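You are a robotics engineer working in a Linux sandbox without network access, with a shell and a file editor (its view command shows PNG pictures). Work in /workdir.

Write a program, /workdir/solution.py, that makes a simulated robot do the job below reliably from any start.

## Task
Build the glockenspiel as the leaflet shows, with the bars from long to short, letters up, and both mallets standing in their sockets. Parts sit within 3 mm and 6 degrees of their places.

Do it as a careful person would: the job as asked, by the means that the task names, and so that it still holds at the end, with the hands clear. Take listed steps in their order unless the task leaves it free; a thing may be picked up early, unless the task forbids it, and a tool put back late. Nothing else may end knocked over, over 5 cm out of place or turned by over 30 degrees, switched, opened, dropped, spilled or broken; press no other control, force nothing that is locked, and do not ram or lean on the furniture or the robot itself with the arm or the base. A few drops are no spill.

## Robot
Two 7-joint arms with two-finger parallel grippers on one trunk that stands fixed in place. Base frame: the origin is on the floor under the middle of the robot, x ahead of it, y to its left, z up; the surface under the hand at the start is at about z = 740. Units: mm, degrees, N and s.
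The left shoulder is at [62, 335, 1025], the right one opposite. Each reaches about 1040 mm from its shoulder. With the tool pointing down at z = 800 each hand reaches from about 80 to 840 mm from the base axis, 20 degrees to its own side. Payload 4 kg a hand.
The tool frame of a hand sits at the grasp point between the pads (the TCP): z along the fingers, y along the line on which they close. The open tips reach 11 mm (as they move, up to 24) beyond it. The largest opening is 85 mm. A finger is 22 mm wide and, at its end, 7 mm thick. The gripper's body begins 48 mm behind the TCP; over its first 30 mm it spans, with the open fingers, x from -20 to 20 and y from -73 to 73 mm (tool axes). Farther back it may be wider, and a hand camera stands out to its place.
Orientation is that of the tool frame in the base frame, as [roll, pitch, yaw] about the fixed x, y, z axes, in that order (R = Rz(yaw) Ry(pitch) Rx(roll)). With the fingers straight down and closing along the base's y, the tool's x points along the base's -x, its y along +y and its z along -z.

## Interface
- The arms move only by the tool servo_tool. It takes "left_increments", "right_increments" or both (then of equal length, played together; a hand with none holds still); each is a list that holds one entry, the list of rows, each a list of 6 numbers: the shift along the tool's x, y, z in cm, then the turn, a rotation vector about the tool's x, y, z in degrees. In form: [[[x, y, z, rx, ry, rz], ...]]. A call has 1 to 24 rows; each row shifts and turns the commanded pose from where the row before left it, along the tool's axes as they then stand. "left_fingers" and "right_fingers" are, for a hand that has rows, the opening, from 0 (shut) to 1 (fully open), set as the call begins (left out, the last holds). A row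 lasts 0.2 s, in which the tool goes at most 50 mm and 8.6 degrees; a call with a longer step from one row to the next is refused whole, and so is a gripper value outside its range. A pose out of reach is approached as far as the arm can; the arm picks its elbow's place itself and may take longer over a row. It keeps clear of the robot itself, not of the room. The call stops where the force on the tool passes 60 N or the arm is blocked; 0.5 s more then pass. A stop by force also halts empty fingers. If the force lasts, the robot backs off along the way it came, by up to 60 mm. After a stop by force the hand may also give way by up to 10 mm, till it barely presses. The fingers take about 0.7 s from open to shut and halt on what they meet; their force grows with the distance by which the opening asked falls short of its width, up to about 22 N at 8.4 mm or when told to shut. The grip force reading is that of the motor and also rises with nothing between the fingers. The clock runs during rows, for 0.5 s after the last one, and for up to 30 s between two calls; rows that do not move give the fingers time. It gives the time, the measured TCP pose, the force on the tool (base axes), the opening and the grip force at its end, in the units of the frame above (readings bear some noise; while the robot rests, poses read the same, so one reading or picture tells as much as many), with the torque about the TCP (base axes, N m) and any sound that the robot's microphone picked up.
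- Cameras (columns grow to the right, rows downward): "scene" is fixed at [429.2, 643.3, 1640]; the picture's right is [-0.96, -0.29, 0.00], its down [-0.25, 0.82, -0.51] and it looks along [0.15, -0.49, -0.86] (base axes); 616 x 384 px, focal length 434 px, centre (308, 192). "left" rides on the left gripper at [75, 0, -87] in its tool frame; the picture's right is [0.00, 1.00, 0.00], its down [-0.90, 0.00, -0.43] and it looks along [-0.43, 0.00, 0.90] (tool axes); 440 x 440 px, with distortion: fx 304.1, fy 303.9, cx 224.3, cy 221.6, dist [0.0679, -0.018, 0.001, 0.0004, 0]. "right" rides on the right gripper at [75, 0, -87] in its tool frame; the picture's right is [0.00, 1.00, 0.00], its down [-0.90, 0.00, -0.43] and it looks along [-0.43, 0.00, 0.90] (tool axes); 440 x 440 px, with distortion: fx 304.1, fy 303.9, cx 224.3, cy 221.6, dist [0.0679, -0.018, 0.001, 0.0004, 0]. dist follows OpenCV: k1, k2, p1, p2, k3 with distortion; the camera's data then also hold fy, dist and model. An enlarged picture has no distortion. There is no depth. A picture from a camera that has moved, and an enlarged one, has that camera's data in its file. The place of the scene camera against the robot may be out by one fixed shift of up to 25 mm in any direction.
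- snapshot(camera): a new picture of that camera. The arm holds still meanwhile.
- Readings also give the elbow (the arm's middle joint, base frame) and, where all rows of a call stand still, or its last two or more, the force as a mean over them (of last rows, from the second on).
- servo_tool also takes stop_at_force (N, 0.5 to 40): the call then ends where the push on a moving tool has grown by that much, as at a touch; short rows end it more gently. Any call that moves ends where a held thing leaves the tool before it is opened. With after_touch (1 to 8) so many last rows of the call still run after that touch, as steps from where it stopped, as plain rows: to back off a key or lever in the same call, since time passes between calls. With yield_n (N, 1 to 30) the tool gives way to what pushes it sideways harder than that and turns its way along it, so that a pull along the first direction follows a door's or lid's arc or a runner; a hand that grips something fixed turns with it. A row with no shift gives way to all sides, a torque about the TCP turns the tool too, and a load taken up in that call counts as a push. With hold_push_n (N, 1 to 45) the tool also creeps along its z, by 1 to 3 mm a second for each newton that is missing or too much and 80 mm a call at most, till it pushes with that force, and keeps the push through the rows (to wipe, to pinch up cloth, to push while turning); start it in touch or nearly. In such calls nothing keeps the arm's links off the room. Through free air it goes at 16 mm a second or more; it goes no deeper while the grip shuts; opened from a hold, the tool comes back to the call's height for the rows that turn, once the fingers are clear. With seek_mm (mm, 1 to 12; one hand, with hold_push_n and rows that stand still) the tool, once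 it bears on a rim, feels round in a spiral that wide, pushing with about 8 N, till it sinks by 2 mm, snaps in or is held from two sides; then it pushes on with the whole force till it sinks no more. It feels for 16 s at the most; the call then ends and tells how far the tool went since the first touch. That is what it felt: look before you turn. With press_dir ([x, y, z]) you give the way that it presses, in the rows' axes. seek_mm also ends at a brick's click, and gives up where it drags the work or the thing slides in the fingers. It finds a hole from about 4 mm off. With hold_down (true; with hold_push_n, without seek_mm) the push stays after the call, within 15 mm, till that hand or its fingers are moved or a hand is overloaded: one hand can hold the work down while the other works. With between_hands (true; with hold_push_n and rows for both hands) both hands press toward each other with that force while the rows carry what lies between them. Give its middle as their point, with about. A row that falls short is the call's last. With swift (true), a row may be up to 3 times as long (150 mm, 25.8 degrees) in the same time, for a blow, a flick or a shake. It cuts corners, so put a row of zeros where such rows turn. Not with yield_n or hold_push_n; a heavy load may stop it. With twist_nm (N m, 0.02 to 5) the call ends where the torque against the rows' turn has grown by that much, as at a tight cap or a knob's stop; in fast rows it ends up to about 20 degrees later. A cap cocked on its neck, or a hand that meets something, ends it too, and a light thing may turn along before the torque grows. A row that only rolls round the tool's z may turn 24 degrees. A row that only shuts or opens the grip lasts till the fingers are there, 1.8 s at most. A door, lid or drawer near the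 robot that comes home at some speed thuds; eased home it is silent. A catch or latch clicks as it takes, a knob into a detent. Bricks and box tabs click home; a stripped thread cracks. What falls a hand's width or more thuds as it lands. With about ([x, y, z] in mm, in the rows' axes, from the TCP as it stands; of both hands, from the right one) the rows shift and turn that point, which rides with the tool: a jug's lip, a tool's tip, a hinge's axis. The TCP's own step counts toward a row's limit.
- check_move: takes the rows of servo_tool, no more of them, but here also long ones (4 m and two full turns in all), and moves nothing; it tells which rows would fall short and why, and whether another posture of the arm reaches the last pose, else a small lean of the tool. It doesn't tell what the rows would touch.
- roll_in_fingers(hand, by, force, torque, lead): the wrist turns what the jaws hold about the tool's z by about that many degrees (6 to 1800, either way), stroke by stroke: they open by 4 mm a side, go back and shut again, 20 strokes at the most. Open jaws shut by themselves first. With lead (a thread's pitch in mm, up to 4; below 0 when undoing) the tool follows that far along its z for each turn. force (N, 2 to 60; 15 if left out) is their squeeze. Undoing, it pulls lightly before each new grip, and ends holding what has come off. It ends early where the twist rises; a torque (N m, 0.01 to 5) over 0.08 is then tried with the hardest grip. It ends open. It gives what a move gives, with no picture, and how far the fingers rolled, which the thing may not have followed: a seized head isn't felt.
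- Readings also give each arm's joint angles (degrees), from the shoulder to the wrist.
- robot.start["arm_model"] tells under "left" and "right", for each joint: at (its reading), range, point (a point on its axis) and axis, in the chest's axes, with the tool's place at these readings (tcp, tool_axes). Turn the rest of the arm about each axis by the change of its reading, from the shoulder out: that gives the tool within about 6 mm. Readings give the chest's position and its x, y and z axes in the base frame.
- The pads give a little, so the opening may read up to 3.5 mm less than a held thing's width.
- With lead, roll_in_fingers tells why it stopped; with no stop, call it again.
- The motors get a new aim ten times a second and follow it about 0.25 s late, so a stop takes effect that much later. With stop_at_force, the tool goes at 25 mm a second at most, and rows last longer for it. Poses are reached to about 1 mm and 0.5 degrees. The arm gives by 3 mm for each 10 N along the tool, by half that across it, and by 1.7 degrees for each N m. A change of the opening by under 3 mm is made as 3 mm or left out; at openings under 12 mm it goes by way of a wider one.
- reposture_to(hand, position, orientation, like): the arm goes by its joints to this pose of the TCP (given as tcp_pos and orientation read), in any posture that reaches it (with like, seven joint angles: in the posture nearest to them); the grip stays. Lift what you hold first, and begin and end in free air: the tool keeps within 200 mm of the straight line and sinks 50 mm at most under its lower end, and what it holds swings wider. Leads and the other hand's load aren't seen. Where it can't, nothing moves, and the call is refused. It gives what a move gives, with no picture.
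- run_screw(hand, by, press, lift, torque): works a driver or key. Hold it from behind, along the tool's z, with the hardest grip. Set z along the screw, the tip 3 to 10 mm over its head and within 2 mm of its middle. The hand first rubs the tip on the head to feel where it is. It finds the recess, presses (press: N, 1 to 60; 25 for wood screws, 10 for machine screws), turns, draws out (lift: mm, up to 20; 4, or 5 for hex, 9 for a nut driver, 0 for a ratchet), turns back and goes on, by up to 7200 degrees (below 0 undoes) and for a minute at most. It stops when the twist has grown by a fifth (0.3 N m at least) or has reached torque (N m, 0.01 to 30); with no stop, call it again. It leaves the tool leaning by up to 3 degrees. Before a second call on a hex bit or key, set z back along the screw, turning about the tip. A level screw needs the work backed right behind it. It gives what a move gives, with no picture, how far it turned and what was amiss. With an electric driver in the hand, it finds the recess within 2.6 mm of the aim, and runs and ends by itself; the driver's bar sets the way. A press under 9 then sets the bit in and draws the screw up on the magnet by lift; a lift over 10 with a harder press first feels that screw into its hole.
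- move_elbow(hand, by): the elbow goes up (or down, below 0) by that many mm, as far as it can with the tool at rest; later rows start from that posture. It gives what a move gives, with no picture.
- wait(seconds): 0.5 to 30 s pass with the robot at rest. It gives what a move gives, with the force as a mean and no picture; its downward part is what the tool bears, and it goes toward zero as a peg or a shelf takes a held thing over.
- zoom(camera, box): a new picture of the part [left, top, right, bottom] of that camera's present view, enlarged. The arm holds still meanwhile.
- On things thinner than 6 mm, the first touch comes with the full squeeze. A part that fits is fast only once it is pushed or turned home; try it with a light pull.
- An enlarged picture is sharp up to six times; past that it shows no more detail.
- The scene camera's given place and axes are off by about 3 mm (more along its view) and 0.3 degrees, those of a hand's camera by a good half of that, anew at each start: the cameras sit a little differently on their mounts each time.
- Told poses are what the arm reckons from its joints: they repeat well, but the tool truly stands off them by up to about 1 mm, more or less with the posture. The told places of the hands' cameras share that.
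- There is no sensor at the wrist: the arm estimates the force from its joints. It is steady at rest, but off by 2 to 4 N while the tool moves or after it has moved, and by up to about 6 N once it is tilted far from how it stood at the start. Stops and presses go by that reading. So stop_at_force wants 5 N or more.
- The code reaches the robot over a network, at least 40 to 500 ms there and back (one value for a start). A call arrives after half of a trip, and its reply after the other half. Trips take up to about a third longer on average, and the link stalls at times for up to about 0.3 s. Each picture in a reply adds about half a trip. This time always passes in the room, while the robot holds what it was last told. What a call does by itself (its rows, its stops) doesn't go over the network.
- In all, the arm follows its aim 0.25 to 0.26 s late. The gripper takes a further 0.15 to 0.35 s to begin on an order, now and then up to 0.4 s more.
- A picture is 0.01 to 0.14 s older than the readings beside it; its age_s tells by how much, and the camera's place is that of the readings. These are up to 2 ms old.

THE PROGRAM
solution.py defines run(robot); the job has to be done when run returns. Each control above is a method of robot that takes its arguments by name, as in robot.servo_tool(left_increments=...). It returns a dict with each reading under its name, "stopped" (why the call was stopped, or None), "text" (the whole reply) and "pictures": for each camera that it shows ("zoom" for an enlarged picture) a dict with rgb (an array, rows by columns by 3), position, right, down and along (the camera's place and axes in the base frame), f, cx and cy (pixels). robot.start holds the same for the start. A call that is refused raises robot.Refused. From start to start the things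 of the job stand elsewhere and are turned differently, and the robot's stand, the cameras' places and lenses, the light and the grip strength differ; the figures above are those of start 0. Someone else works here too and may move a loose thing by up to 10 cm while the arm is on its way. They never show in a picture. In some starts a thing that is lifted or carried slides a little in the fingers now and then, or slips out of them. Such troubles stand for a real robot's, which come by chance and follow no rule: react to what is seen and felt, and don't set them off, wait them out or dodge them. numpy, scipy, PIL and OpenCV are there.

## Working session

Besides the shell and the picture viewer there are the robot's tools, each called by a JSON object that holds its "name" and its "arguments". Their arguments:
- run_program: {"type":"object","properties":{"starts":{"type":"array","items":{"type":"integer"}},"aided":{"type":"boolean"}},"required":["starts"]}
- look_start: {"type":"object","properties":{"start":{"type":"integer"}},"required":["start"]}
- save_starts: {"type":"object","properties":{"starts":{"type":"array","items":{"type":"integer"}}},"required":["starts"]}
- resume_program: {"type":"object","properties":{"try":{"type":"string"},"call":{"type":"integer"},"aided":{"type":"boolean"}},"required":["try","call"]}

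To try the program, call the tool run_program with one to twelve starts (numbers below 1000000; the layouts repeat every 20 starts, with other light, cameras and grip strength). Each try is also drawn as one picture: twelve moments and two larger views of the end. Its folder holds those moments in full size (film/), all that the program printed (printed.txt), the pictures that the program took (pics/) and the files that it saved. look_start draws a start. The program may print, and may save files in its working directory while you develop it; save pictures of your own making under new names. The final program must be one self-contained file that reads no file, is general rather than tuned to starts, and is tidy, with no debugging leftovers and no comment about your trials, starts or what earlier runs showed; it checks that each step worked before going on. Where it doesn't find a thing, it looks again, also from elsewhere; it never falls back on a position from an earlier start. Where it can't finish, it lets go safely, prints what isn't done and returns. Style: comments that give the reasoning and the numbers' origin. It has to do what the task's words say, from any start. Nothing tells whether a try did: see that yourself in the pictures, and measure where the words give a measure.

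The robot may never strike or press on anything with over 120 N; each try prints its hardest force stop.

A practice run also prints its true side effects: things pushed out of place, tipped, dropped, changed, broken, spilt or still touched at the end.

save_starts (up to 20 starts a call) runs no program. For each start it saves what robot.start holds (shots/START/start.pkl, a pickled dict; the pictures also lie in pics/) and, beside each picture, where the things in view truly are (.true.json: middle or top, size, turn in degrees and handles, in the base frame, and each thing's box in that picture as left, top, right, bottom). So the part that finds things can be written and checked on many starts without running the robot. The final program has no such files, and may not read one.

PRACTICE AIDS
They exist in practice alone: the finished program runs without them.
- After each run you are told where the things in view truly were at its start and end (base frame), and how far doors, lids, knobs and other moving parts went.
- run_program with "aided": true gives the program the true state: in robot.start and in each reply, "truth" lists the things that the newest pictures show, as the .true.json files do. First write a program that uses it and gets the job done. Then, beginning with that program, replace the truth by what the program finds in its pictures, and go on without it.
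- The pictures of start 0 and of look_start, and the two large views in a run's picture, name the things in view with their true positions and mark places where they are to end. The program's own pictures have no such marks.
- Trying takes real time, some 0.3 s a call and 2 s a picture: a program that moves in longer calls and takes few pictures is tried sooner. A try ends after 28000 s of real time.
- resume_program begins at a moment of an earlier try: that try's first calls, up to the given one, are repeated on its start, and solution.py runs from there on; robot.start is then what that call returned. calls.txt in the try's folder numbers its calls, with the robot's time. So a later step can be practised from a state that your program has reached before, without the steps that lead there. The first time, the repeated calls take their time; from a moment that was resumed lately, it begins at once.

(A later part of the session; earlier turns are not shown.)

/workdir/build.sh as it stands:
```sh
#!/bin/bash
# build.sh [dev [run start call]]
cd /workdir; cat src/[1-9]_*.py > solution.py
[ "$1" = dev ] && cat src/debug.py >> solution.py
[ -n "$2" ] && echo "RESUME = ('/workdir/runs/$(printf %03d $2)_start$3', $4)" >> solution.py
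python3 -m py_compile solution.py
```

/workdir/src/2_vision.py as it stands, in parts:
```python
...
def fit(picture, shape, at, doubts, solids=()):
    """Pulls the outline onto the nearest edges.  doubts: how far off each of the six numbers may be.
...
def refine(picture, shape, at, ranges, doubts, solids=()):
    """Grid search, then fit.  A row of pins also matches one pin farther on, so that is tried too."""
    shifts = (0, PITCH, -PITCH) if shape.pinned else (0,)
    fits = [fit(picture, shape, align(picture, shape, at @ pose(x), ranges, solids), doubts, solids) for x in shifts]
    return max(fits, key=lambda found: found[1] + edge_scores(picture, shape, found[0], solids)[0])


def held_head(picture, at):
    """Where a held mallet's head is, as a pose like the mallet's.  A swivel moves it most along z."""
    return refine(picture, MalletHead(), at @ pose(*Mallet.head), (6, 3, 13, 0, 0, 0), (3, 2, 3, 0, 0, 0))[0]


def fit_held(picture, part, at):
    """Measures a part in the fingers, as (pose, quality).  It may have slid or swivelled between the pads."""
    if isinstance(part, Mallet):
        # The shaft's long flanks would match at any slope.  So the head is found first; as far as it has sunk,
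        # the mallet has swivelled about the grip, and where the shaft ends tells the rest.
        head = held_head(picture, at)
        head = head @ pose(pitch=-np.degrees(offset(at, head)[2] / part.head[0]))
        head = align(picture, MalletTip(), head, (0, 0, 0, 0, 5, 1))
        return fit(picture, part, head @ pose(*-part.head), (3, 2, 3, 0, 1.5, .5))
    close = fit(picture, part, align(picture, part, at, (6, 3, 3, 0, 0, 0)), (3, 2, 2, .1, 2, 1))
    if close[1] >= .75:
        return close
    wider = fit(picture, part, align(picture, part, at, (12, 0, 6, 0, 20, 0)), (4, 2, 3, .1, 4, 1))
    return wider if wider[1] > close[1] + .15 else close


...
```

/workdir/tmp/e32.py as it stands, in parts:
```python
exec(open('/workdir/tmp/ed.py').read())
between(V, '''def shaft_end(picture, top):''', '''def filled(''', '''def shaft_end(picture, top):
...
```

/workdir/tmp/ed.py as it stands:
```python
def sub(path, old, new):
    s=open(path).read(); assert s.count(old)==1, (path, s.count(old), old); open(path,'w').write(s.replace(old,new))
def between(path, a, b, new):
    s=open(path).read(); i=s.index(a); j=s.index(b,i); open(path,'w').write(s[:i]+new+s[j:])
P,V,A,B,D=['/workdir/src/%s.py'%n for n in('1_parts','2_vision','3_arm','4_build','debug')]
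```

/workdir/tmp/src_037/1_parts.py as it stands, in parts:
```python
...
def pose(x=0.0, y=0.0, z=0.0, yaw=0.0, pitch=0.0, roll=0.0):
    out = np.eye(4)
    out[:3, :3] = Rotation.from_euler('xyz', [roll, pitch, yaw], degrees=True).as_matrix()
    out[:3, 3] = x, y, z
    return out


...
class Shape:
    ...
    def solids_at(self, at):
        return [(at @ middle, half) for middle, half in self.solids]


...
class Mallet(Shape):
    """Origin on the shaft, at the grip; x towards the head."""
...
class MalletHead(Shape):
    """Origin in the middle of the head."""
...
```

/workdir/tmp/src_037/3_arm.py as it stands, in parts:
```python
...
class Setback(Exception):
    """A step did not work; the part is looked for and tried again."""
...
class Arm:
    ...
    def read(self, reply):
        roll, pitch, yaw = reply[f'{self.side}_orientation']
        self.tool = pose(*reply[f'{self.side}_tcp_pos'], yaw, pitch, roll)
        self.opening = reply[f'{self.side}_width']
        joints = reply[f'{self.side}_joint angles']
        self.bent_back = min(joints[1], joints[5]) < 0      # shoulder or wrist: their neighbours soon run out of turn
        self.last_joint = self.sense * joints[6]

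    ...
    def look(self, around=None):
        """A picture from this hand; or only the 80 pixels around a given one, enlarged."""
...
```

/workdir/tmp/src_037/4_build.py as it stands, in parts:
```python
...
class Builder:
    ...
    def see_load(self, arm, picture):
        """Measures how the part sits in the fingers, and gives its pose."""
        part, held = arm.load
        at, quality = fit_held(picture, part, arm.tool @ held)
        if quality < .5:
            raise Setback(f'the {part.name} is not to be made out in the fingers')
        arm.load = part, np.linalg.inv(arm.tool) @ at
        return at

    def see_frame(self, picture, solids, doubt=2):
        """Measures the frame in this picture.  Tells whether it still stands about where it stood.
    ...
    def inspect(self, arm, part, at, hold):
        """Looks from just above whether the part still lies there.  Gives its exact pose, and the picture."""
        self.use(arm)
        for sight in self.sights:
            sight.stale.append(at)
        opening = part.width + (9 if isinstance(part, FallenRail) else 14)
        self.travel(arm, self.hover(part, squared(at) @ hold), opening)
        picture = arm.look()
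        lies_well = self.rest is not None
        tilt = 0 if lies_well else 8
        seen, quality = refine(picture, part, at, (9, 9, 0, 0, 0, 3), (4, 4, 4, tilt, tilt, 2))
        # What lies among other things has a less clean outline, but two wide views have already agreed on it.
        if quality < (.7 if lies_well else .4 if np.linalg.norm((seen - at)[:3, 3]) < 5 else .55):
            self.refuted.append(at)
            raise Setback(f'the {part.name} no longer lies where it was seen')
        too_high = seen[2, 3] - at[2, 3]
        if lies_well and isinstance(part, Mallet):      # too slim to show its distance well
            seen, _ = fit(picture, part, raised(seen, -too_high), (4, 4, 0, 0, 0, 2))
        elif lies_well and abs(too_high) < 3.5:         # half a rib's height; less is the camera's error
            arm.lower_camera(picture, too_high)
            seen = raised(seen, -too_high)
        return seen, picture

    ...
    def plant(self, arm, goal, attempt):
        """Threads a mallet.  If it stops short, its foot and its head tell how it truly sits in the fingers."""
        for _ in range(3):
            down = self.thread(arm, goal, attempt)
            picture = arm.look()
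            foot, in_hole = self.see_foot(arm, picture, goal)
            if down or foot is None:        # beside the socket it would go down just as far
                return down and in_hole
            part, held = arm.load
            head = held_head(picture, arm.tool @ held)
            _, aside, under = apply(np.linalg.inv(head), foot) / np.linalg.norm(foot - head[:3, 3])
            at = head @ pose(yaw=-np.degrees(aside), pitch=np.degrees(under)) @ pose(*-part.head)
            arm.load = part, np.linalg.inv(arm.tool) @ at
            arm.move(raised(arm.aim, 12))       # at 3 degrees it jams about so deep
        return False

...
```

```bash
cd /workdir && python3 - <<'E'
exec(open('tmp/ed.py').read())
sub(B,"""        picture = arm.look()
        if not self.see_frame(picture, part.solids_at(self.frame_at @ seat)):
            return False
""","""        picture = arm.look()
        covered = [(middle, half + 2) for middle, half in part.solids_at(self.frame_at @ seat)]     # if it was nudged
        if not self.see_frame(picture, covered):
            return False
""")
E
./build.sh dev; awk 'length>120' src/[1-4]*.py; grep -n "fit 10[4-6]" runs/036_start57/log.txt | cut -c1-170; grep -E "fit (72|73) " runs/037_start64/log.txt | cut -c1-170; python3 tmp/gb.py 36/57 1.2 2 105:see_load && cp tmp/a.png tmp/b1.png; python3 tmp/gb.py 37/64 1.2 2 72:see_load 8:see_frame; python3 -c "
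import cv2,numpy as np
a=cv2.imread('tmp/b1.png');b=cv2.imread('tmp/a.png');cv2.imwrite('tmp/a.png',np.hstack([a[:,:528],b]))"
```

```text
941:  710   fit 104 see_load mallet's head q=1.00 [546.8 -344.3 800.4|-0.1 0.0 5.7] moved [1.86 -0.27 2.52 -0.00 -0.00 0.00]
942:  710   fit 104 see_load mallet q=0.76 [482.1 -350.8 800.6|-0.1 0.2 5.7] moved [-0.01 0.00 -0.06 0.00 -0.04 -0.02]
949:  716   fit 105 see_load mallet's head q=1.00 [541.0 152.2 968.1|0.3 -70.0 -13.4] moved [1.29 -0.06 2.03 -0.00 0.00 0.00]
950:  716   fit 105 see_load mallet q=0.58 [517.0 158.2 907.9|0.9 -67.7 -14.1] moved [-0.01 -0.11 0.12 0.00 0.09 0.06]
952:  716   fit 105 see_frame frame q=0.96 [488.2 85.5 739.7|0.0 -0.0 1.5] moved [0.15 0.19 -0.33 -0.00 0.00 0.01]
  494   fit 72 see_load mallet's head q=1.00 [657.3 3.2 970.6|-0.2 -69.9 -26.1] moved [1.06 -0.15 1.62 -0.00 0.00 0.00]
  494   fit 72 see_load mallet q=0.62 [637.4 13.3 909.6|0.5 -70.0 -26.9] moved [0.09 -0.11 0.24 0.00 0.09 0.07]
  494   fit 72 see_frame frame q=0.89 [609.5 -88.2 739.3|0.0 -0.0 3.6] moved [0.69 -1.21 -0.68 0.00 -0.00 0.02]
105 see_load old 1.00 new 1.00 [-0.03  0.   -0.05  0.   -0.   -0.  ]
72 see_load old 1.00 new 1.00 [-0.01  0.   -0.02  0.    0.   -0.  ]
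8 see_frame old 0.67 new 0.68 [-0.01 -0.   -0.01  0.   -0.    0.  ]
```

View /workdir/tmp/a.png

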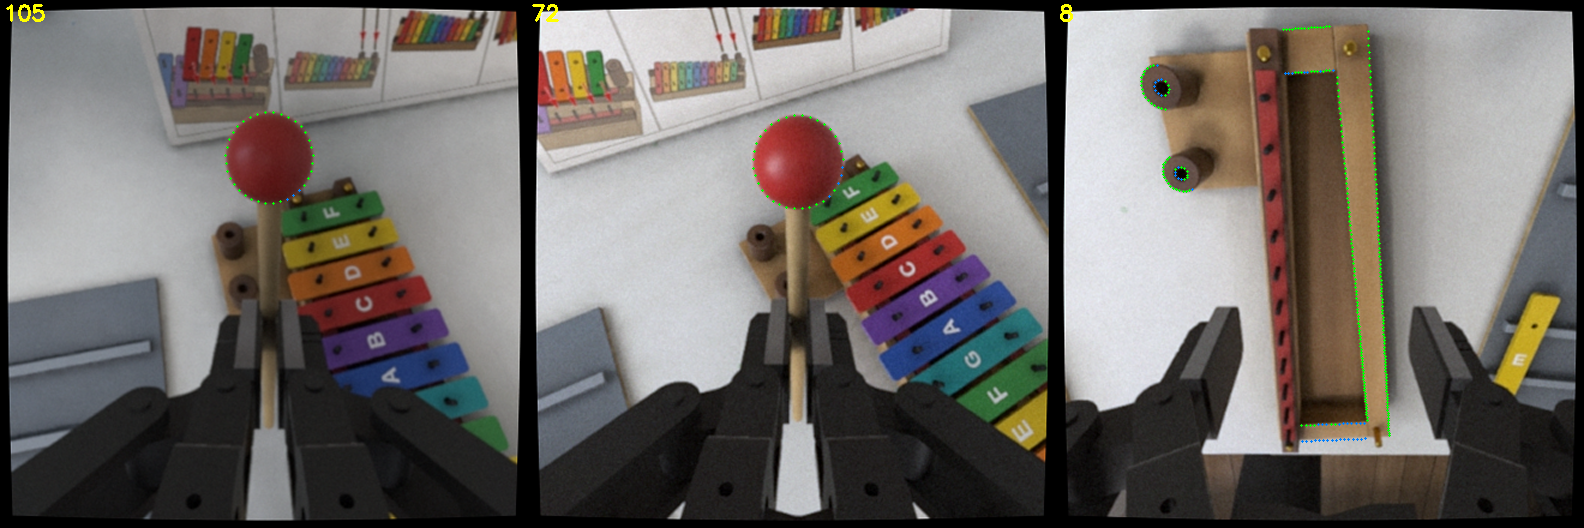

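```bash
cd /workdir && for d in runs/02[89]_* runs/03[0-9]_* runs/040_*; do [ -f $d/log.txt ] && grep -E "see_load mallet('s head)? q=" $d/log.txt | sed -E "s/.*fit ([0-9]+) see_load (mallet|mallet's head) q=([0-9.]+).*/\1 \3 \2/" | awk -v d=${d:5} '/head/{h=$2;next}{print $2,h,d,$1}'; done | sort -n > tmp/q.txt; wc -l < tmp/q.txt; head -14 tmp/q.txt | paste - -; echo; sort -k2 -n tmp/q.txt | head -6 | paste - -; for d in runs/02[89]_* runs/03[0-9]_*; do [ -f $d/log.txt ] && grep -E "see_load .*(bar|rail) q=" $d/log.txt | sed -E "s/.*fit ([0-9]+) see_load (.*) q=([0-9.]+).*/\1 \3 \2/" | awk -v d=${d:5} '{if($2>m[$1]){m[$1]=$2;n[$1]=$3$5}} END{for(k in m) print m[k],d,k,n[k]}'; done | sort -n > tmp/q2.txt; wc -l < tmp/q2.txt; head -16 tmp/q2.txt | paste - -
```

```text
210
0.54 1.00 038_start68 12	0.58 1.00 036_start57 105
0.62  033_start12 120	0.62 0.90 037_start64 79
0.62 0.95 037_start64 85	0.62 1.00 036_start55 86
0.62 1.00 037_start64 72	0.64 0.90 037_start64 82
0.64 1.00 036_start55 79	0.65 0.94 038_start74 13
0.65 1.00 036_start56 85	0.66 0.88 035_start49 24
0.66 1.00 036_start56 77	0.68  034_start44 100

0.84 0.85 035_start49 30	0.66 0.88 035_start49 24
0.62 0.90 037_start64 79	0.64 0.90 037_start64 82
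0.71 0.90 037_start66 85	0.73 0.90 037_start72 90
1516
0.36 037_start75 10 pin	0.51 034_start44 75 100purple
0.66 033_start12 24 125orange	0.66 034_start53 88 80green
0.66 037_start72 22 125orange	0.68 034_start53 87 80green
0.69 033_start5 35 120yellow	0.70 033_start2 45 110teal
0.70 034_start53 44 110teal	0.70 037_start73 89 80green
0.70 037_start74 45 110teal	0.71 034_start45 47 100purple
0.71 034_start46 66 80green	0.71 034_start50 66 80green
0.71 034_start53 86 80green	0.71 037_start65 47 100purple
```

```bash
cd /workdir && python3 - <<'E'
exec(open('tmp/ed.py').read())
sub(V,'''    """Where a held mallet's head is, as a pose like the mallet's.  A swivel moves it most along z."""
    return refine(picture, MalletHead(), at @ pose(*Mallet.head), (6, 3, 13, 0, 0, 0), (3, 2, 3, 0, 0, 0))[0]
''','''    """Where a held mallet's head is, as (pose turned like the mallet, quality).  A swivel moves it most along z."""
    return refine(picture, MalletHead(), at @ pose(*Mallet.head), (6, 3, 13, 0, 0, 0), (3, 2, 3, 0, 0, 0))
''')
sub(V,"        head = held_head(picture, at)\n","        head, head_quality = held_head(picture, at)\n")
sub(V,"""        return fit(picture, part, head @ pose(*-part.head), (3, 2, 3, 0, 1.5, .5))
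""","""        at, quality = fit(picture, part, head @ pose(*-part.head), (3, 2, 3, 0, 1.5, .5))
        return at, (2 * quality + head_quality) / 3     # against the frame's wood the shaft hardly shows
""")
sub(B,"            head = held_head(picture, arm.tool @ held)\n","            head, _ = held_head(picture, arm.tool @ held)\n")
E
./build.sh dev; awk 'length>120' src/[1-4]*.py; grep -nE "(look|fit) 7[3-6] |PRINT" runs/034_start44/log.txt | cut -c1-170;  python3 tmp/gb.py 34/44 1.4 2 75:see_load 74:see_load
```

```text
513:  412 PRINT the 100 mm purple bar slipped out of the fingers
547:  446 PRINT the fingers missed the 100 mm purple bar
582:  481 PRINT the fingers missed the 100 mm purple bar
640:  532 PRINT the fingers missed the 100 mm purple bar
671:  558 PRINT something is in the way of the fingers at the 100 mm purple bar
743:  622 look 73 left [671.8 167.3 840.7|-179.9 9.9 -1.4] 34.0
744:  622   fit 73 inspect 100 mm purple bar q=0.95 [670.5 167.2 753.9|0.0 -0.0 -1.4] moved [0.27 0.08 -0.10 0.00 -0.00 0.09]
754:  632 look 74 left [672.9 167.3 821.4|-179.9 9.9 -1.4] 20.0
756:  632   fit 74 see_load 100 mm purple bar q=0.80 [671.1 167.2 799.4|0.1 0.5 -1.4] moved [-0.58 -0.19 -0.27 -0.00 0.51 0.03]
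761:  636 look 75 left [633.0 -114.1 844.5|179.9 9.6 93.4] 20.0
763:  636   fit 75 see_load 100 mm purple bar q=0.51 [633.3 -115.4 823.3|-0.1 -0.1 93.4] moved [0.34 -0.21 0.82 -0.00 -0.30 -0.02]
764:  636   fit 75 see_load 100 mm purple bar q=0.51 [633.3 -115.3 823.6|-0.1 -0.3 93.4] moved [0.50 -0.20 1.07 -0.00 -0.47 -0.00]
766:  636   fit 75 see_frame frame q=0.90 [608.8 -89.5 739.3|0.0 0.0 3.6] moved [0.33 0.22 -0.75 -0.00 0.00 -0.10]
767:  636   fit 75 exact_seat pin rail q=0.82 [607.0 -60.6 769.8|0.0 0.0 0.4] moved [0.07 -0.00 0.00 0.00 0.00 0.02]
768:  636   fit 75 exact_seat pin rail q=0.93 [610.5 -118.5 769.8|0.0 0.0 6.8] moved [-0.10 -0.07 -0.00 0.00 0.00 0.01]
778:  650 look 76 left [633.4 -86.7 815.7|179.9 9.6 93.4] 20.0
780:  650   fit 76 see_load 100 mm purple bar q=0.77 [633.6 -87.9 795.1|-0.1 -1.0 93.6] moved [0.15 0.08 0.61 -0.00 -0.86 0.22]
1173: 1052 PRINT The glockenspiel is built.
75 see_load old 0.51 new 0.51 [ 0.04  0.    0.07  0.   -0.05  0.01]
74 see_load old 0.80 new 0.80 [-0.01  0.   -0.01 -0.    0.01 -0.  ]
```

View /workdir/tmp/a.png

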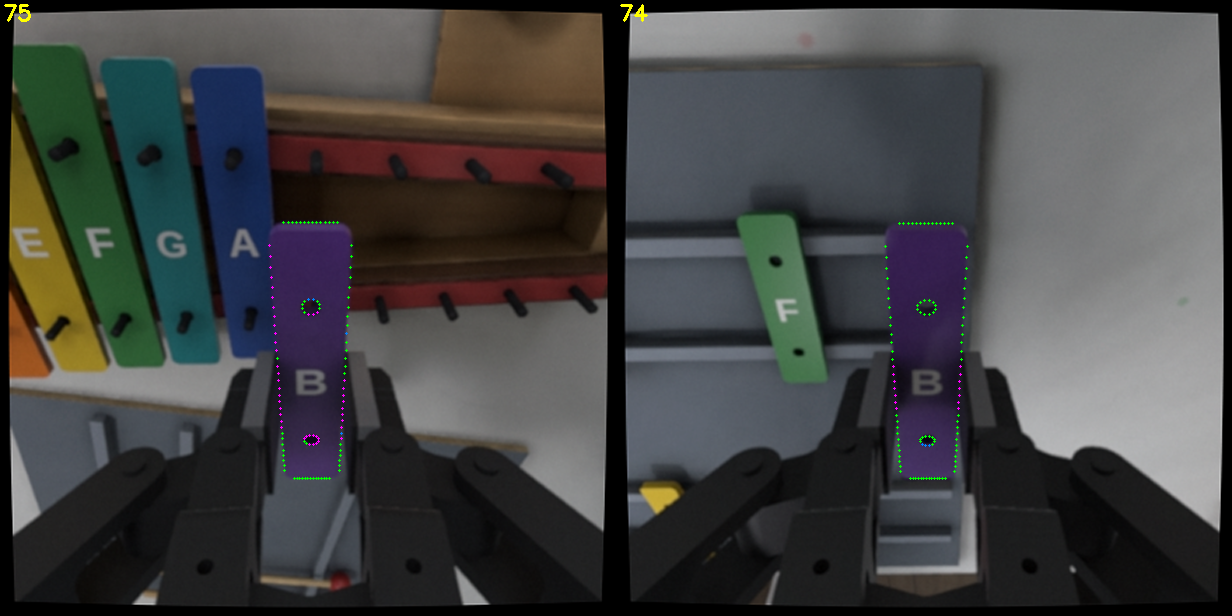

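```bash
cd /workdir && python3 - <<'E'
exec(open('tmp/ed.py').read())
sub(V,'''    """Where a held mallet's head is, as (pose turned like the mallet, quality).  A swivel moves it most along z."""
    return refine(picture, MalletHead(), at @ pose(*Mallet.head), (6, 3, 13, 0, 0, 0), (3, 2, 3, 0, 0, 0))
''','''    """Where a held mallet's head is, as a pose like the mallet's.  A swivel moves it most along z."""
    return refine(picture, MalletHead(), at @ pose(*Mallet.head), (6, 3, 13, 0, 0, 0), (3, 2, 3, 0, 0, 0))[0]
''')
sub(V,"        head, head_quality = held_head(picture, at)\n","        head = held_head(picture, at)\n")
sub(V,"""        at, quality = fit(picture, part, head @ pose(*-part.head), (3, 2, 3, 0, 1.5, .5))
        return at, (2 * quality + head_quality) / 3     # against the frame's wood the shaft hardly shows
""","""        return fit(picture, part, head @ pose(*-part.head), (3, 2, 3, 0, 1.5, .5))
""")
sub(B,"            head, _ = held_head(picture, arm.tool @ held)\n","            head = held_head(picture, arm.tool @ held)\n")
sub(B,"""        if quality < .5:
            raise Setback(f'the {part.name} is not to be made out in the fingers')""","""        if quality < .4:        # a like colour behind it can take away half of its outline
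            raise Setback(f'the {part.name} is not to be made out in the fingers')""")
sub(B,"""        picture = arm.look()
        covered = [(middle, half + 2) for middle, half in part.solids_at(self.frame_at @ seat)]     # if it was nudged
        if not self.see_frame(picture, covered):
""","""        picture = arm.look()
        # Putting the part on may have nudged the frame, and with it what the part hides, by 2 mm.
        if not self.see_frame(picture, [(middle, half + 2) for middle, half in part.solids_at(self.frame_at @ seat)]):
""")
E
./build.sh dev; awk 'length>120' src/[1-4]*.py; diff -r tmp/src_037 src | grep -v debug | head -50
```

```text
diff -r tmp/src_037/2_vision.py src/2_vision.py
272,274c272,275
<     # Shading along the shaft falls by under .1.  A glossy socket is light too, but its hue is 18, the shaft's 35.
<     hue = np.median(picture.sample(picture.hsv, inner[[best]])[..., 0])
<     return apply(top, steps[best, :3]) if falls[best].min() > .35 and 25 < hue < 70 else None
---
>     # A glossy socket is light too, but its hue is 18.  The shaft's is 35, unless it is so bright that its red clips.
>     hue, _, brightness = np.median(picture.sample(picture.hsv, inner[[best]])[0], axis=0)
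>     sharp = falls[best].min() > .35     # shading along the shaft falls by under .1
>     return apply(top, steps[best, :3]) if sharp and (25 < hue < 70 or brightness > .8) else None
diff -r tmp/src_037/4_build.py src/4_build.py
228c228
<         if quality < .5:
---
>         if quality < .4:        # a like colour behind it can take away half of its outline
690c690,691
<         if not self.see_frame(picture, part.solids_at(self.frame_at @ seat)):
---
>         # Putting the part on may have nudged the frame, and with it what the part hides, by 2 mm.
>         if not self.see_frame(picture, [(middle, half + 2) for middle, half in part.solids_at(self.frame_at @ seat)]):
```

{"name": "run_program", "arguments": {"starts": [76,77,78,79,80,81,82,83,84,85]}}

```text
start 76: the program ran to its end; ended at 741 s after 360 calls; force stops 0; side effects: none; picture: runs/041_start76/film.png
truly, at the start (base frame, mm): glockenspiel frame middle [523.0, -27.0, 763.0], turned -154.0 degrees; pin rail middle [512.0, -301.0, 768.0], turned -6.0 degrees; pin rail middle [507.0, -351.0, 768.0], turned -6.0 degrees; long red chime bar middle [587.0, 265.0, 756.0], turned -90.0 degrees; long orange chime bar middle [423.0, 265.0, 756.0], turned -90.0 degrees; long yellow chime bar middle [436.0, -240.0, 756.0], turned -96.0 degrees; long green chime bar middle [423.0, 165.0, 756.0], turned -90.0 degrees; teal chime bar middle [587.0, 365.0, 756.0], turned -90.0 degrees; blue chime bar middle [423.0, 365.0, 756.0], turned -90.0 degrees; purple chime bar middle [587.0, 165.0, 756.0], turned -90.0 degrees; short red chime bar middle [423.0, 215.0, 756.0], turned -90.0 degrees; short orange chime bar middle [587.0, 315.0, 756.0], turned -90.0 degrees; short yellow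 chime bar middle [423.0, 315.0, 756.0], turned -90.0 degrees; short green chime bar middle [587.0, 215.0, 756.0], turned -90.0 degrees; wooden mallet middle [499.0, -403.0, 757.0], turned -96.0 degrees; wooden mallet middle [494.0, -447.0, 757.0], turned -96.0 degrees
truly, at the end (base frame, mm): glockenspiel frame middle [522.0, -27.0, 763.0], turned -154.0 degrees; pin rail middle [500.0, 20.0, 784.0], turned 29.0 degrees; pin rail middle [525.0, -32.0, 784.0], turned 23.0 degrees; long red chime bar middle [622.0, 48.0, 786.0], turned -154.0 degrees; long orange chime bar middle [600.0, 37.0, 786.0], turned -154.0 degrees; long yellow chime bar middle [579.0, 26.0, 786.0], turned -154.0 degrees; long green chime bar middle [557.0, 16.0, 786.0], turned -154.0 degrees; teal chime bar middle [534.0, 4.0, 786.0], turned -154.0 degrees; blue chime bar middle [512.0, -7.0, 786.0], turned -154.0 degrees; purple chime bar middle [490.0, -17.0, 786.0], turned -154.0 degrees; short red chime bar middle [468.0, -28.0, 786.0], turned -155.0 degrees; short orange chime bar middle [446.0, -39.0, 786.0], turned -154.0 degrees; short yellow chime bar middle [424.0, -50.0, 786.0], turned -154.0 degrees; short green chime bar middle [402.0, -61.0, 786.0], turned -154.0 degrees; wooden mallet middle [473.0, -113.0, 834.0], turned -142.0 degrees; wooden mallet middle [431.0, -132.0, 834.0], turned -143.0 degrees
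The glockenspiel is built.

start 77: the program ran to its end; ended at 595 s after 362 calls; force stops 0; side effects: none; picture: runs/041_start77/film.png
truly, at the start (base frame, mm): glockenspiel frame middle [485.0, 106.0, 763.0], turned 1.0 degrees; pin rail middle [434.0, -193.0, 768.0], turned -170.0 degrees; pin rail middle [461.0, -255.0, 768.0], turned 6.0 degrees; long red chime bar middle [527.0, 362.0, 756.0], turned -93.0 degrees; long orange chime bar middle [363.0, 370.0, 756.0], turned -93.0 degrees; long yellow chime bar middle [368.0, -161.0, 756.0], turned -84.0 degrees; long green chime bar middle [358.0, 270.0, 756.0], turned -93.0 degrees; teal chime bar middle [531.0, 462.0, 756.0], turned -93.0 degrees; blue chime bar middle [367.0, 470.0, 756.0], turned -93.0 degrees; purple chime bar middle [522.0, 262.0, 756.0], turned -93.0 degrees; short red chime bar middle [361.0, 320.0, 756.0], turned -93.0 degrees; short orange chime bar middle [529.0, 412.0, 756.0], turned -93.0 degrees; short yellow chime bar middle [365.0, 420.0, 756.0], turned -93.0 degrees; short green chime bar middle [524.0, 312.0, 756.0], turned -93.0 degrees; wooden mallet middle [464.0, -307.0, 757.0], turned -84.0 degrees; wooden mallet middle [468.0, -352.0, 757.0], turned -84.0 degrees
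truly, at the end (base frame, mm): glockenspiel frame middle [486.0, 107.0, 763.0], turned 1.0 degrees; pin rail middle [486.0, 113.0, 784.0], turned 178.0 degrees; pin rail middle [487.0, 55.0, 784.0], turned 4.0 degrees; long red chime bar middle [364.0, 82.0, 786.0], turned 2.0 degrees; long orange chime bar middle [389.0, 82.0, 786.0], turned 1.0 degrees; long yellow chime bar middle [413.0, 83.0, 786.0], turned 1.0 degrees; long green chime bar middle [437.0, 83.0, 786.0], turned 1.0 degrees; teal chime bar middle [462.0, 83.0, 786.0], turned 1.0 degrees; blue chime bar middle [487.0, 84.0, 786.0], turned 1.0 degrees; purple chime bar middle [512.0, 84.0, 786.0], turned 1.0 degrees; short red chime bar middle [536.0, 84.0, 786.0], turned 1.0 degrees; short orange chime bar middle [560.0, 86.0, 786.0], turned 2.0 degrees; short yellow chime bar middle [585.0, 87.0, 786.0], turned 1.0 degrees; short green chime bar middle [609.0, 87.0, 786.0], turned 2.0 degrees; wooden mallet middle [571.0, 164.0, 834.0], turned 27.0 degrees; wooden mallet middle [615.0, 167.0, 834.0], turned -92.0 degrees
The glockenspiel is built.

start 78: the program ran to its end; ended at 761 s after 374 calls; force stops 0; side effects: none; picture: runs/041_start78/film.png
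truly, at the start (base frame, mm): glockenspiel frame middle [453.0, -61.0, 763.0], turned -180.0 degrees; pin rail middle [434.0, -270.0, 768.0], turned -4.0 degrees; pin rail middle [458.0, -355.0, 768.0], turned -3.0 degrees; long red chime bar middle [529.0, 272.0, 756.0], turned -88.0 degrees; long orange chime bar middle [365.0, 265.0, 756.0], turned -88.0 degrees; long yellow chime bar middle [382.0, -247.0, 756.0], turned -93.0 degrees; long green chime bar middle [369.0, 165.0, 756.0], turned -88.0 degrees; teal chime bar middle [524.0, 372.0, 756.0], turned -88.0 degrees; blue chime bar middle [361.0, 365.0, 756.0], turned -88.0 degrees; purple chime bar middle [533.0, 172.0, 756.0], turned -88.0 degrees; short red chime bar middle [367.0, 215.0, 756.0], turned -88.0 degrees; short orange chime bar middle [527.0, 322.0, 756.0], turned -88.0 degrees; short yellow chime bar middle [363.0, 315.0, 756.0], turned -88.0 degrees; short green chime bar middle [531.0, 222.0, 756.0], turned -88.0 degrees; wooden mallet middle [452.0, -407.0, 757.0], turned -94.0 degrees; wooden mallet middle [449.0, -452.0, 757.0], turned -94.0 degrees
truly, at the end (base frame, mm): glockenspiel frame middle [453.0, -59.0, 763.0], turned 180.0 degrees; pin rail middle [453.0, -7.0, 784.0], turned 3.0 degrees; pin rail middle [453.0, -65.0, 784.0], turned -4.0 degrees; long red chime bar middle [575.0, -37.0, 786.0], turned 180.0 degrees; long orange chime bar middle [551.0, -37.0, 786.0], turned 179.0 degrees; long yellow chime bar middle [527.0, -37.0, 786.0], turned 180.0 degrees; long green chime bar middle [501.0, -36.0, 786.0], turned 179.0 degrees; teal chime bar middle [478.0, -37.0, 786.0], turned 180.0 degrees; blue chime bar middle [453.0, -36.0, 786.0], turned 180.0 degrees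; purple chime bar middle [428.0, -36.0, 786.0], turned 180.0 degrees; short red chime bar middle [405.0, -36.0, 786.0], turned 180.0 degrees; short orange chime bar middle [380.0, -36.0, 786.0], turned 180.0 degrees; short yellow chime bar middle [355.0, -36.0, 786.0], turned 179.0 degrees; short green chime bar middle [330.0, -36.0, 786.0], turned -180.0 degrees; wooden mallet middle [322.0, -113.0, 834.0], turned 27.0 degrees; wooden mallet middle [366.0, -115.0, 834.0], turned 26.0 degrees
The glockenspiel is built.

start 79: the program ran to its end; ended at 854 s after 399 calls; force stops 0; side effects: none; picture: runs/041_start79/film.png
truly, at the start (base frame, mm): glockenspiel frame middle [575.0, -79.0, 763.0], turned 151.0 degrees; pin rail middle [594.0, -325.0, 768.0], turned 5.0 degrees; pin rail middle [533.0, -391.0, 768.0], turned -2.0 degrees; long red chime bar middle [650.0, 217.0, 756.0], turned -89.0 degrees; long orange chime bar middle [486.0, 214.0, 756.0], turned -89.0 degrees; long yellow chime bar middle [455.0, -285.0, 756.0], turned -92.0 degrees; long green chime bar middle [489.0, 114.0, 756.0], turned -89.0 degrees; teal chime bar middle [648.0, 317.0, 756.0], turned -89.0 degrees; blue chime bar middle [484.0, 314.0, 756.0], turned -89.0 degrees; purple chime bar middle [653.0, 118.0, 756.0], turned -89.0 degrees; short red chime bar middle [488.0, 164.0, 756.0], turned -89.0 degrees; short orange chime bar middle [649.0, 267.0, 756.0], turned -89.0 degrees; short yellow chime bar middle [485.0, 264.0, 756.0], turned -89.0 degrees; short green chime bar middle [652.0, 167.0, 756.0], turned -89.0 degrees; wooden mallet middle [528.0, -443.0, 757.0], turned -92.0 degrees; wooden mallet middle [526.0, -488.0, 757.0],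 turned -92.0 degrees
truly, at the end (base frame, mm): glockenspiel frame middle [574.0, -79.0, 763.0], turned 151.0 degrees; pin rail middle [599.0, -34.0, 784.0], turned 154.0 degrees; pin rail middle [571.0, -85.0, 784.0], turned -32.0 degrees; long red chime bar middle [447.0, -151.0, 742.0], turned 90.0 degrees; long orange chime bar middle [487.0, 214.0, 756.0], turned -89.0 degrees; long yellow chime bar middle [455.0, -285.0, 756.0], turned -92.0 degrees; long green chime bar middle [489.0, 114.0, 756.0], turned -89.0 degrees; teal chime bar middle [648.0, 317.0, 756.0], turned -89.0 degrees; blue chime bar middle [484.0, 314.0, 756.0], turned -89.0 degrees; purple chime bar middle [653.0, 118.0, 756.0], turned -89.0 degrees; short red chime bar middle [488.0, 164.0, 756.0], turned -89.0 degrees; short orange chime bar middle [649.0, 268.0, 756.0], turned -89.0 degrees; short yellow chime bar middle [485.0, 264.0, 756.0], turned -89.0 degrees; short green chime bar middle [652.0, 168.0, 756.0], turned -89.0 degrees; wooden mallet middle [528.0, -443.0, 757.0], turned -92.0 degrees; wooden mallet middle [526.0, -488.0, 757.0], turned -92.0 degrees
the 130 mm red bar slipped out of the fingers
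the 130 mm red bar slipped out of the fingers
something is in the way of the fingers at the 130 mm red bar
the 130 mm red bar is not to be made out in the fingers
the 130 mm red bar is not to be made out in the fingers
the 130 mm red bar is not to be made out in the fingers
the 130 mm red bar is not to be made out in the fingers
the 130 mm red bar is not to be made out in the fingers
the 130 mm red bar is not to be made out in the fingers
the 130 mm red bar is not to be made out in the fingers
the 130 mm red bar is not to be made out in the fingers
the 130 mm red bar is not to be made out in the fingers
the 130 mm red bar slipped out of the fingers
Not put on: 130 mm red bar, 125 mm orange bar, 120 mm yellow bar, 115 mm green bar, 110 mm teal bar, 105 mm blue bar, 100 mm purple bar, 95 mm red bar, 90 mm orange bar, 85 mm yellow bar, 80 mm green bar, mallet, mallet

start 80: the program ran to its end; ended at 661 s after 366 calls; force stops 0; side effects: none; picture: runs/041_start80/film.png
truly, at the start (base frame, mm): glockenspiel frame middle [611.0, 57.0, 763.0], turned -40.0 degrees; pin rail middle [600.0, -219.0, 768.0], turned -7.0 degrees; pin rail middle [594.0, -269.0, 768.0], turned -7.0 degrees; long red chime bar middle [686.0, 371.0, 756.0], turned -92.0 degrees; long orange chime bar middle [522.0, 376.0, 756.0], turned -92.0 degrees; long yellow chime bar middle [525.0, -157.0, 756.0], turned -97.0 degrees; long green chime bar middle [519.0, 277.0, 756.0], turned -92.0 degrees; teal chime bar middle [689.0, 471.0, 756.0], turned -92.0 degrees; blue chime bar middle [525.0, 476.0, 756.0], turned -92.0 degrees; purple chime bar middle [683.0, 271.0, 756.0], turned -92.0 degrees; short red chime bar middle [520.0, 326.0, 756.0], turned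 -92.0 degrees; short orange chime bar middle [687.0, 421.0, 756.0], turned -92.0 degrees; short yellow chime bar middle [523.0, 426.0, 756.0], turned -92.0 degrees; short green chime bar middle [684.0, 321.0, 756.0], turned -92.0 degrees; wooden mallet middle [586.0, -321.0, 757.0], turned -97.0 degrees; wooden mallet middle [580.0, -366.0, 757.0], turned -97.0 degrees
truly, at the end (base frame, mm): glockenspiel frame middle [613.0, 55.0, 763.0], turned -40.0 degrees; pin rail middle [617.0, 60.0, 784.0], turned 137.0 degrees; pin rail middle [579.0, 16.0, 784.0], turned 143.0 degrees; long red chime bar middle [504.0, 116.0, 786.0], turned -41.0 degrees; long orange chime bar middle [523.0, 101.0, 786.0], turned -40.0 degrees; long yellow chime bar middle [542.0, 85.0, 786.0], turned -40.0 degrees; long green chime bar middle [560.0, 70.0, 786.0], turned -40.0 degrees; teal chime bar middle [579.0, 54.0, 786.0], turned -40.0 degrees; blue chime bar middle [598.0, 37.0, 786.0], turned -40.0 degrees; purple chime bar middle [617.0, 22.0, 786.0], turned -40.0 degrees; short red chime bar middle [636.0, 6.0, 786.0], turned -40.0 degrees; short orange chime bar middle [654.0, -9.0, 786.0], turned -40.0 degrees; short yellow chime bar middle [674.0, -25.0, 786.0], turned -40.0 degrees; short green chime bar middle [692.0, -41.0, 786.0], turned -39.0 degrees; wooden mallet middle [749.0, 13.0, 834.0], turned 1.0 degrees; wooden mallet middle [715.0, 44.0, 834.0], turned -104.0 degrees
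The glockenspiel is built.

start 81: the program ran to its end; ended at 728 s after 413 calls; force stops 0; side effects: none; picture: runs/041_start81/film.png
truly, at the start (base frame, mm): glockenspiel frame middle [556.0, -57.0, 763.0], turned -24.0 degrees; pin rail middle [555.0, -318.0, 768.0], turned 0.0 degrees; pin rail middle [555.0, -368.0, 768.0], turned 0.0 degrees; long red chime bar middle [642.0, 269.0, 756.0], turned -88.0 degrees; long orange chime bar middle [478.0, 262.0, 756.0], turned -88.0 degrees; long yellow chime bar middle [473.0, -265.0, 756.0], turned -90.0 degrees; long green chime bar middle [482.0, 162.0, 756.0], turned -88.0 degrees; teal chime bar middle [638.0, 369.0, 756.0], turned -88.0 degrees; blue chime bar middle [474.0, 362.0, 756.0], turned -88.0 degrees; purple chime bar middle [646.0, 169.0, 756.0], turned -88.0 degrees; short red chime bar middle [480.0, 212.0, 756.0], turned -88.0 degrees; short orange chime bar middle [640.0, 319.0, 756.0], turned -88.0 degrees; short yellow chime bar middle [476.0, 312.0, 756.0], turned -88.0 degrees; short green chime bar middle [644.0, 219.0, 756.0], turned -88.0 degrees; wooden mallet middle [552.0, -421.0, 757.0], turned -90.0 degrees; wooden mallet middle [552.0, -466.0, 757.0], turned -90.0 degrees
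truly, at the end (base frame, mm): glockenspiel frame middle [571.0, -41.0, 763.0], turned -31.0 degrees; pin rail middle [544.0, -86.0, 784.0], turned 152.0 degrees; pin rail middle [574.0, -36.0, 784.0], turned -35.0 degrees; long red chime bar middle [454.0, 3.0, 786.0], turned -31.0 degrees; long orange chime bar middle [475.0, -9.0, 786.0], turned -31.0 degrees; long yellow chime bar middle [497.0, -23.0, 786.0], turned -31.0 degrees; long green chime bar middle [518.0, -35.0, 786.0], turned -31.0 degrees; teal chime bar middle [539.0, -48.0, 786.0], turned -31.0 degrees; blue chime bar middle [560.0, -61.0, 786.0], turned -31.0 degrees; purple chime bar middle [580.0, -74.0, 786.0], turned -31.0 degrees; short red chime bar middle [601.0, -86.0, 786.0], turned -31.0 degrees; short orange chime bar middle [623.0, -99.0, 786.0], turned -31.0 degrees; short yellow chime bar middle [643.0, -112.0, 786.0], turned -31.0 degrees; short green chime bar middle [664.0, -124.0, 786.0], turned -31.0 degrees; wooden mallet middle [710.0, -60.0, 834.0], turned 10.0 degrees; wooden mallet middle [674.0, -39.0, 834.0], turned -125.0 degrees
the pin rail does not sit right
The glockenspiel is built.

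start 82: the program ran to its end; ended at 648 s after 358 calls; force stops 0; side effects: none; picture: runs/041_start82/film.png
truly, at the start (base frame, mm): glockenspiel frame middle [544.0, 2.0, 763.0], turned 103.0 degrees; pin rail middle [514.0, -277.0, 768.0], turned 8.0 degrees; pin rail middle [544.0, -318.0, 768.0], turned 2.0 degrees; long red chime bar middle [637.0, 315.0, 756.0], turned -90.0 degrees; long orange chime bar middle [473.0, 315.0, 756.0], turned -90.0 degrees; long yellow chime bar middle [458.0, -219.0, 756.0], turned -88.0 degrees; long green chime bar middle [473.0, 215.0, 756.0], turned -90.0 degrees; teal chime bar middle [637.0, 415.0, 756.0], turned -90.0 degrees; blue chime bar middle [473.0, 415.0, 756.0], turned -90.0 degrees; purple chime bar middle [637.0, 215.0, 756.0], turned -90.0 degrees; short red chime bar middle [473.0, 265.0, 756.0], turned -90.0 degrees; short orange chime bar middle [637.0, 365.0, 756.0], turned -90.0 degrees; short yellow chime bar middle [473.0, 365.0, 756.0], turned -90.0 degrees; short green chime bar middle [637.0, 265.0, 756.0], turned -90.0 degrees; wooden mallet middle [544.0, -371.0, 757.0], turned -88.0 degrees; wooden mallet middle [546.0, -416.0, 757.0], turned -88.0 degrees
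truly, at the end (base frame, mm): glockenspiel frame middle [544.0, 2.0, 763.0], turned 103.0 degrees; pin rail middle [538.0, 1.0, 784.0], turned 100.0 degrees; pin rail middle [595.0, 13.0, 784.0], turned 106.0 degrees; long red chime bar middle [593.0, -112.0, 786.0], turned 102.0 degrees; long orange chime bar middle [588.0, -89.0, 786.0], turned 102.0 degrees; long yellow chime bar middle [583.0, -65.0, 786.0], turned 103.0 degrees; long green chime bar middle [577.0, -41.0, 786.0], turned 103.0 degrees; teal chime bar middle [572.0, -17.0, 786.0], turned 103.0 degrees; blue chime bar middle [567.0, 7.0, 786.0], turned 103.0 degrees; purple chime bar middle [561.0, 31.0, 786.0], turned 103.0 degrees; short red chime bar middle [556.0, 55.0, 786.0], turned 103.0 degrees; short orange chime bar middle [550.0, 78.0, 786.0], turned 103.0 degrees; short yellow chime bar middle [545.0, 103.0, 786.0], turned 103.0 degrees; short green chime bar middle [539.0, 127.0, 786.0], turned 102.0 degrees; wooden mallet middle [462.0, 114.0, 834.0], turned 39.0 degrees; wooden mallet middle [472.0, 74.0, 834.0], turned 39.0 degrees
The glockenspiel is built.

start 83: the program ran to its end; ended at 769 s after 393 calls; force stops 0; side effects: none; picture: runs/041_start83/film.png
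truly, at the start (base frame, mm): glockenspiel frame middle [555.0, 53.0, 763.0], turned 90.0 degrees; pin rail middle [505.0, -218.0, 768.0], turned 0.0 degrees; pin rail middle [505.0, -268.0, 768.0], turned 0.0 degrees; long red chime bar middle [587.0, 362.0, 756.0], turned -91.0 degrees; long orange chime bar middle [423.0, 364.0, 756.0], turned -91.0 degrees; long yellow chime bar middle [423.0, -165.0, 756.0], turned -90.0 degrees; long green chime bar middle [422.0, 264.0, 756.0], turned -91.0 degrees; teal chime bar middle [589.0, 462.0, 756.0], turned -91.0 degrees; blue chime bar middle [425.0, 464.0, 756.0], turned -91.0 degrees; purple chime bar middle [586.0, 262.0, 756.0], turned -91.0 degrees; short red chime bar middle [423.0, 314.0, 756.0], turned -91.0 degrees; short orange chime bar middle [588.0, 412.0, 756.0], turned -91.0 degrees; short yellow chime bar middle [424.0, 414.0, 756.0], turned -91.0 degrees; short green chime bar middle [587.0, 312.0, 756.0], turned -91.0 degrees; wooden mallet middle [502.0, -321.0, 757.0], turned -90.0 degrees; wooden mallet middle [502.0, -366.0, 757.0], turned -90.0 degrees
truly, at the end (base frame, mm): glockenspiel frame middle [557.0, 52.0, 763.0], turned 89.0 degrees; pin rail middle [608.0, 51.0, 784.0], turned -87.0 degrees; pin rail middle [550.0, 52.0, 784.0], turned -94.0 degrees; long red chime bar middle [578.0, -71.0, 786.0], turned 90.0 degrees; long orange chime bar middle [579.0, -47.0, 786.0], turned 89.0 degrees; long yellow chime bar middle [579.0, -22.0, 786.0], turned 89.0 degrees; long green chime bar middle [579.0, 3.0, 786.0], turned 90.0 degrees; teal chime bar middle [579.0, 27.0, 786.0], turned 89.0 degrees; blue chime bar middle [579.0, 51.0, 786.0], turned 89.0 degrees; purple chime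 bar middle [580.0, 76.0, 786.0], turned 89.0 degrees; short red chime bar middle [580.0, 100.0, 786.0], turned 89.0 degrees; short orange chime bar middle [580.0, 125.0, 786.0], turned 89.0 degrees; short yellow chime bar middle [581.0, 150.0, 786.0], turned 89.0 degrees; short green chime bar middle [581.0, 174.0, 786.0], turned 89.0 degrees; wooden mallet middle [504.0, 181.0, 834.0], turned 41.0 degrees; wooden mallet middle [504.0, 139.0, 834.0], turned 42.0 degrees
The glockenspiel is built.

start 84: the program ran to its end; ended at 1080 s after 522 calls; force stops 0; side effects: none; picture: runs/041_start84/film.png
truly, at the start (base frame, mm): glockenspiel frame middle [607.0, -65.0, 763.0], turned 4.0 degrees; pin rail middle [647.0, -274.0, 768.0], turned 5.0 degrees; pin rail middle [607.0, -359.0, 768.0], turned -7.0 degrees; long red chime bar middle [670.0, 266.0, 756.0], turned -92.0 degrees; long orange chime bar middle [506.0, 271.0, 756.0], turned -92.0 degrees; long yellow chime bar middle [537.0, -247.0, 756.0], turned -97.0 degrees; long green chime bar middle [503.0, 171.0, 756.0], turned -92.0 degrees; teal chime bar middle [674.0, 365.0, 756.0], turned -92.0 degrees; blue chime bar middle [510.0, 371.0, 756.0], turned -92.0 degrees; purple chime bar middle [667.0, 166.0, 756.0], turned -92.0 degrees; short red chime bar middle [505.0, 221.0, 756.0], turned -92.0 degrees; short orange chime bar middle [672.0, 315.0, 756.0], turned -92.0 degrees; short yellow chime bar middle [508.0, 321.0, 756.0], turned -92.0 degrees; short green chime bar middle [668.0, 216.0, 756.0], turned -92.0 degrees; wooden mallet middle [598.0, -411.0, 757.0], turned -97.0 degrees; wooden mallet middle [593.0, -455.0, 757.0], turned -97.0 degrees
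truly, at the end (base frame, mm): glockenspiel frame middle [608.0, -67.0, 763.0], turned 4.0 degrees; pin rail middle [611.0, -119.0, 784.0], turned 7.0 degrees; purple chime bar middle [634.0, -88.0, 786.0], turned 4.0 degrees; short red chime bar middle [659.0, -87.0, 786.0], turned 4.0 degrees; short orange chime bar middle [684.0, -86.0, 786.0], turned 4.0 degrees; short yellow chime bar middle [707.0, -83.0, 786.0], turned 4.0 degrees; short green chime bar middle [732.0, -82.0, 786.0], turned 4.0 degrees; wooden mallet middle [688.0, -5.0, 834.0], turned -164.0 degrees; rail and mallet board middle [607.0, -354.0, 748.0], turned -97.0 degrees; closet door middle [477.0, -766.0, 1056.0], slid to 880.0 (shut 0.0, open 880.0); chime bar board middle [588.0, 268.0, 747.0], turned -92.0 degrees
truly, parts that move: closet door slides from 0 (shut) to 880 (open) mm: 880 at the start, 880 to 880 on the way, 880 at the end
the 120 mm yellow bar slipped out of the fingers
the fingers missed the 120 mm yellow bar
the 95 mm red bar slipped out of the fingers
the 80 mm green bar slipped out of the fingers
the fingers missed the mallet
the mallet slipped out of the fingers
The glockenspiel is built.

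start 85: the program ran to its end; ended at 724 s after 376 calls; force stops 0; side effects: none; picture: runs/041_start85/film.png
truly, at the start (base frame, mm): glockenspiel frame middle [504.0, 58.0, 763.0], turned 55.0 degrees; pin rail middle [501.0, -211.0, 768.0], turned -2.0 degrees; pin rail middle [499.0, -261.0, 768.0], turned -2.0 degrees; long red chime bar middle [588.0, 372.0, 756.0], turned -91.0 degrees; long orange chime bar middle [424.0, 375.0, 756.0], turned -91.0 degrees; long yellow chime bar middle [422.0, -155.0, 756.0], turned -92.0 degrees; long green chime bar middle [422.0, 275.0, 756.0], turned -91.0 degrees; teal chime bar middle [590.0, 472.0, 756.0], turned -91.0 degrees; blue chime bar middle [426.0, 475.0, 756.0], turned -91.0 degrees; purple chime bar middle [586.0, 272.0, 756.0], turned -91.0 degrees; short red chime bar middle [423.0, 325.0, 756.0], turned -91.0 degrees; short orange chime bar middle [589.0, 422.0, 756.0], turned -91.0 degrees; short yellow chime bar middle [425.0, 425.0, 756.0], turned -91.0 degrees; short green chime bar middle [587.0, 322.0, 756.0], turned -91.0 degrees; wooden mallet middle [494.0, -313.0, 757.0], turned -93.0 degrees; wooden mallet middle [492.0, -358.0, 757.0], turned -93.0 degrees
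truly, at the end (base frame, mm): glockenspiel frame middle [502.0, 57.0, 763.0], turned 55.0 degrees; pin rail middle [544.0, 27.0, 784.0], turned 58.0 degrees; pin rail middle [497.0, 61.0, 784.0], turned 51.0 degrees; long red chime bar middle [450.0, -55.0, 786.0], turned 55.0 degrees; long orange chime bar middle [464.0, -35.0, 786.0], turned 54.0 degrees; long yellow chime bar middle [478.0, -15.0, 786.0], turned 54.0 degrees; long green chime bar middle [492.0, 4.0, 786.0], turned 55.0 degrees; teal chime bar middle [506.0, 24.0, 786.0], turned 54.0 degrees; blue chime bar middle [521.0, 44.0, 786.0], turned 54.0 degrees; purple chime bar middle [535.0, 64.0, 786.0], turned 54.0 degrees; short red chime bar middle [550.0, 85.0, 786.0], turned 54.0 degrees; short orange chime bar middle [564.0, 104.0, 786.0], turned 54.0 degrees; short yellow chime bar middle [578.0, 124.0, 786.0], turned 54.0 degrees; short green chime bar middle [592.0, 144.0, 786.0], turned 55.0 degrees; wooden mallet middle [534.0, 194.0, 834.0], turned 37.0 degrees; wooden mallet middle [504.0, 160.0, 834.0], turned 37.0 degrees
The glockenspiel is built.
```

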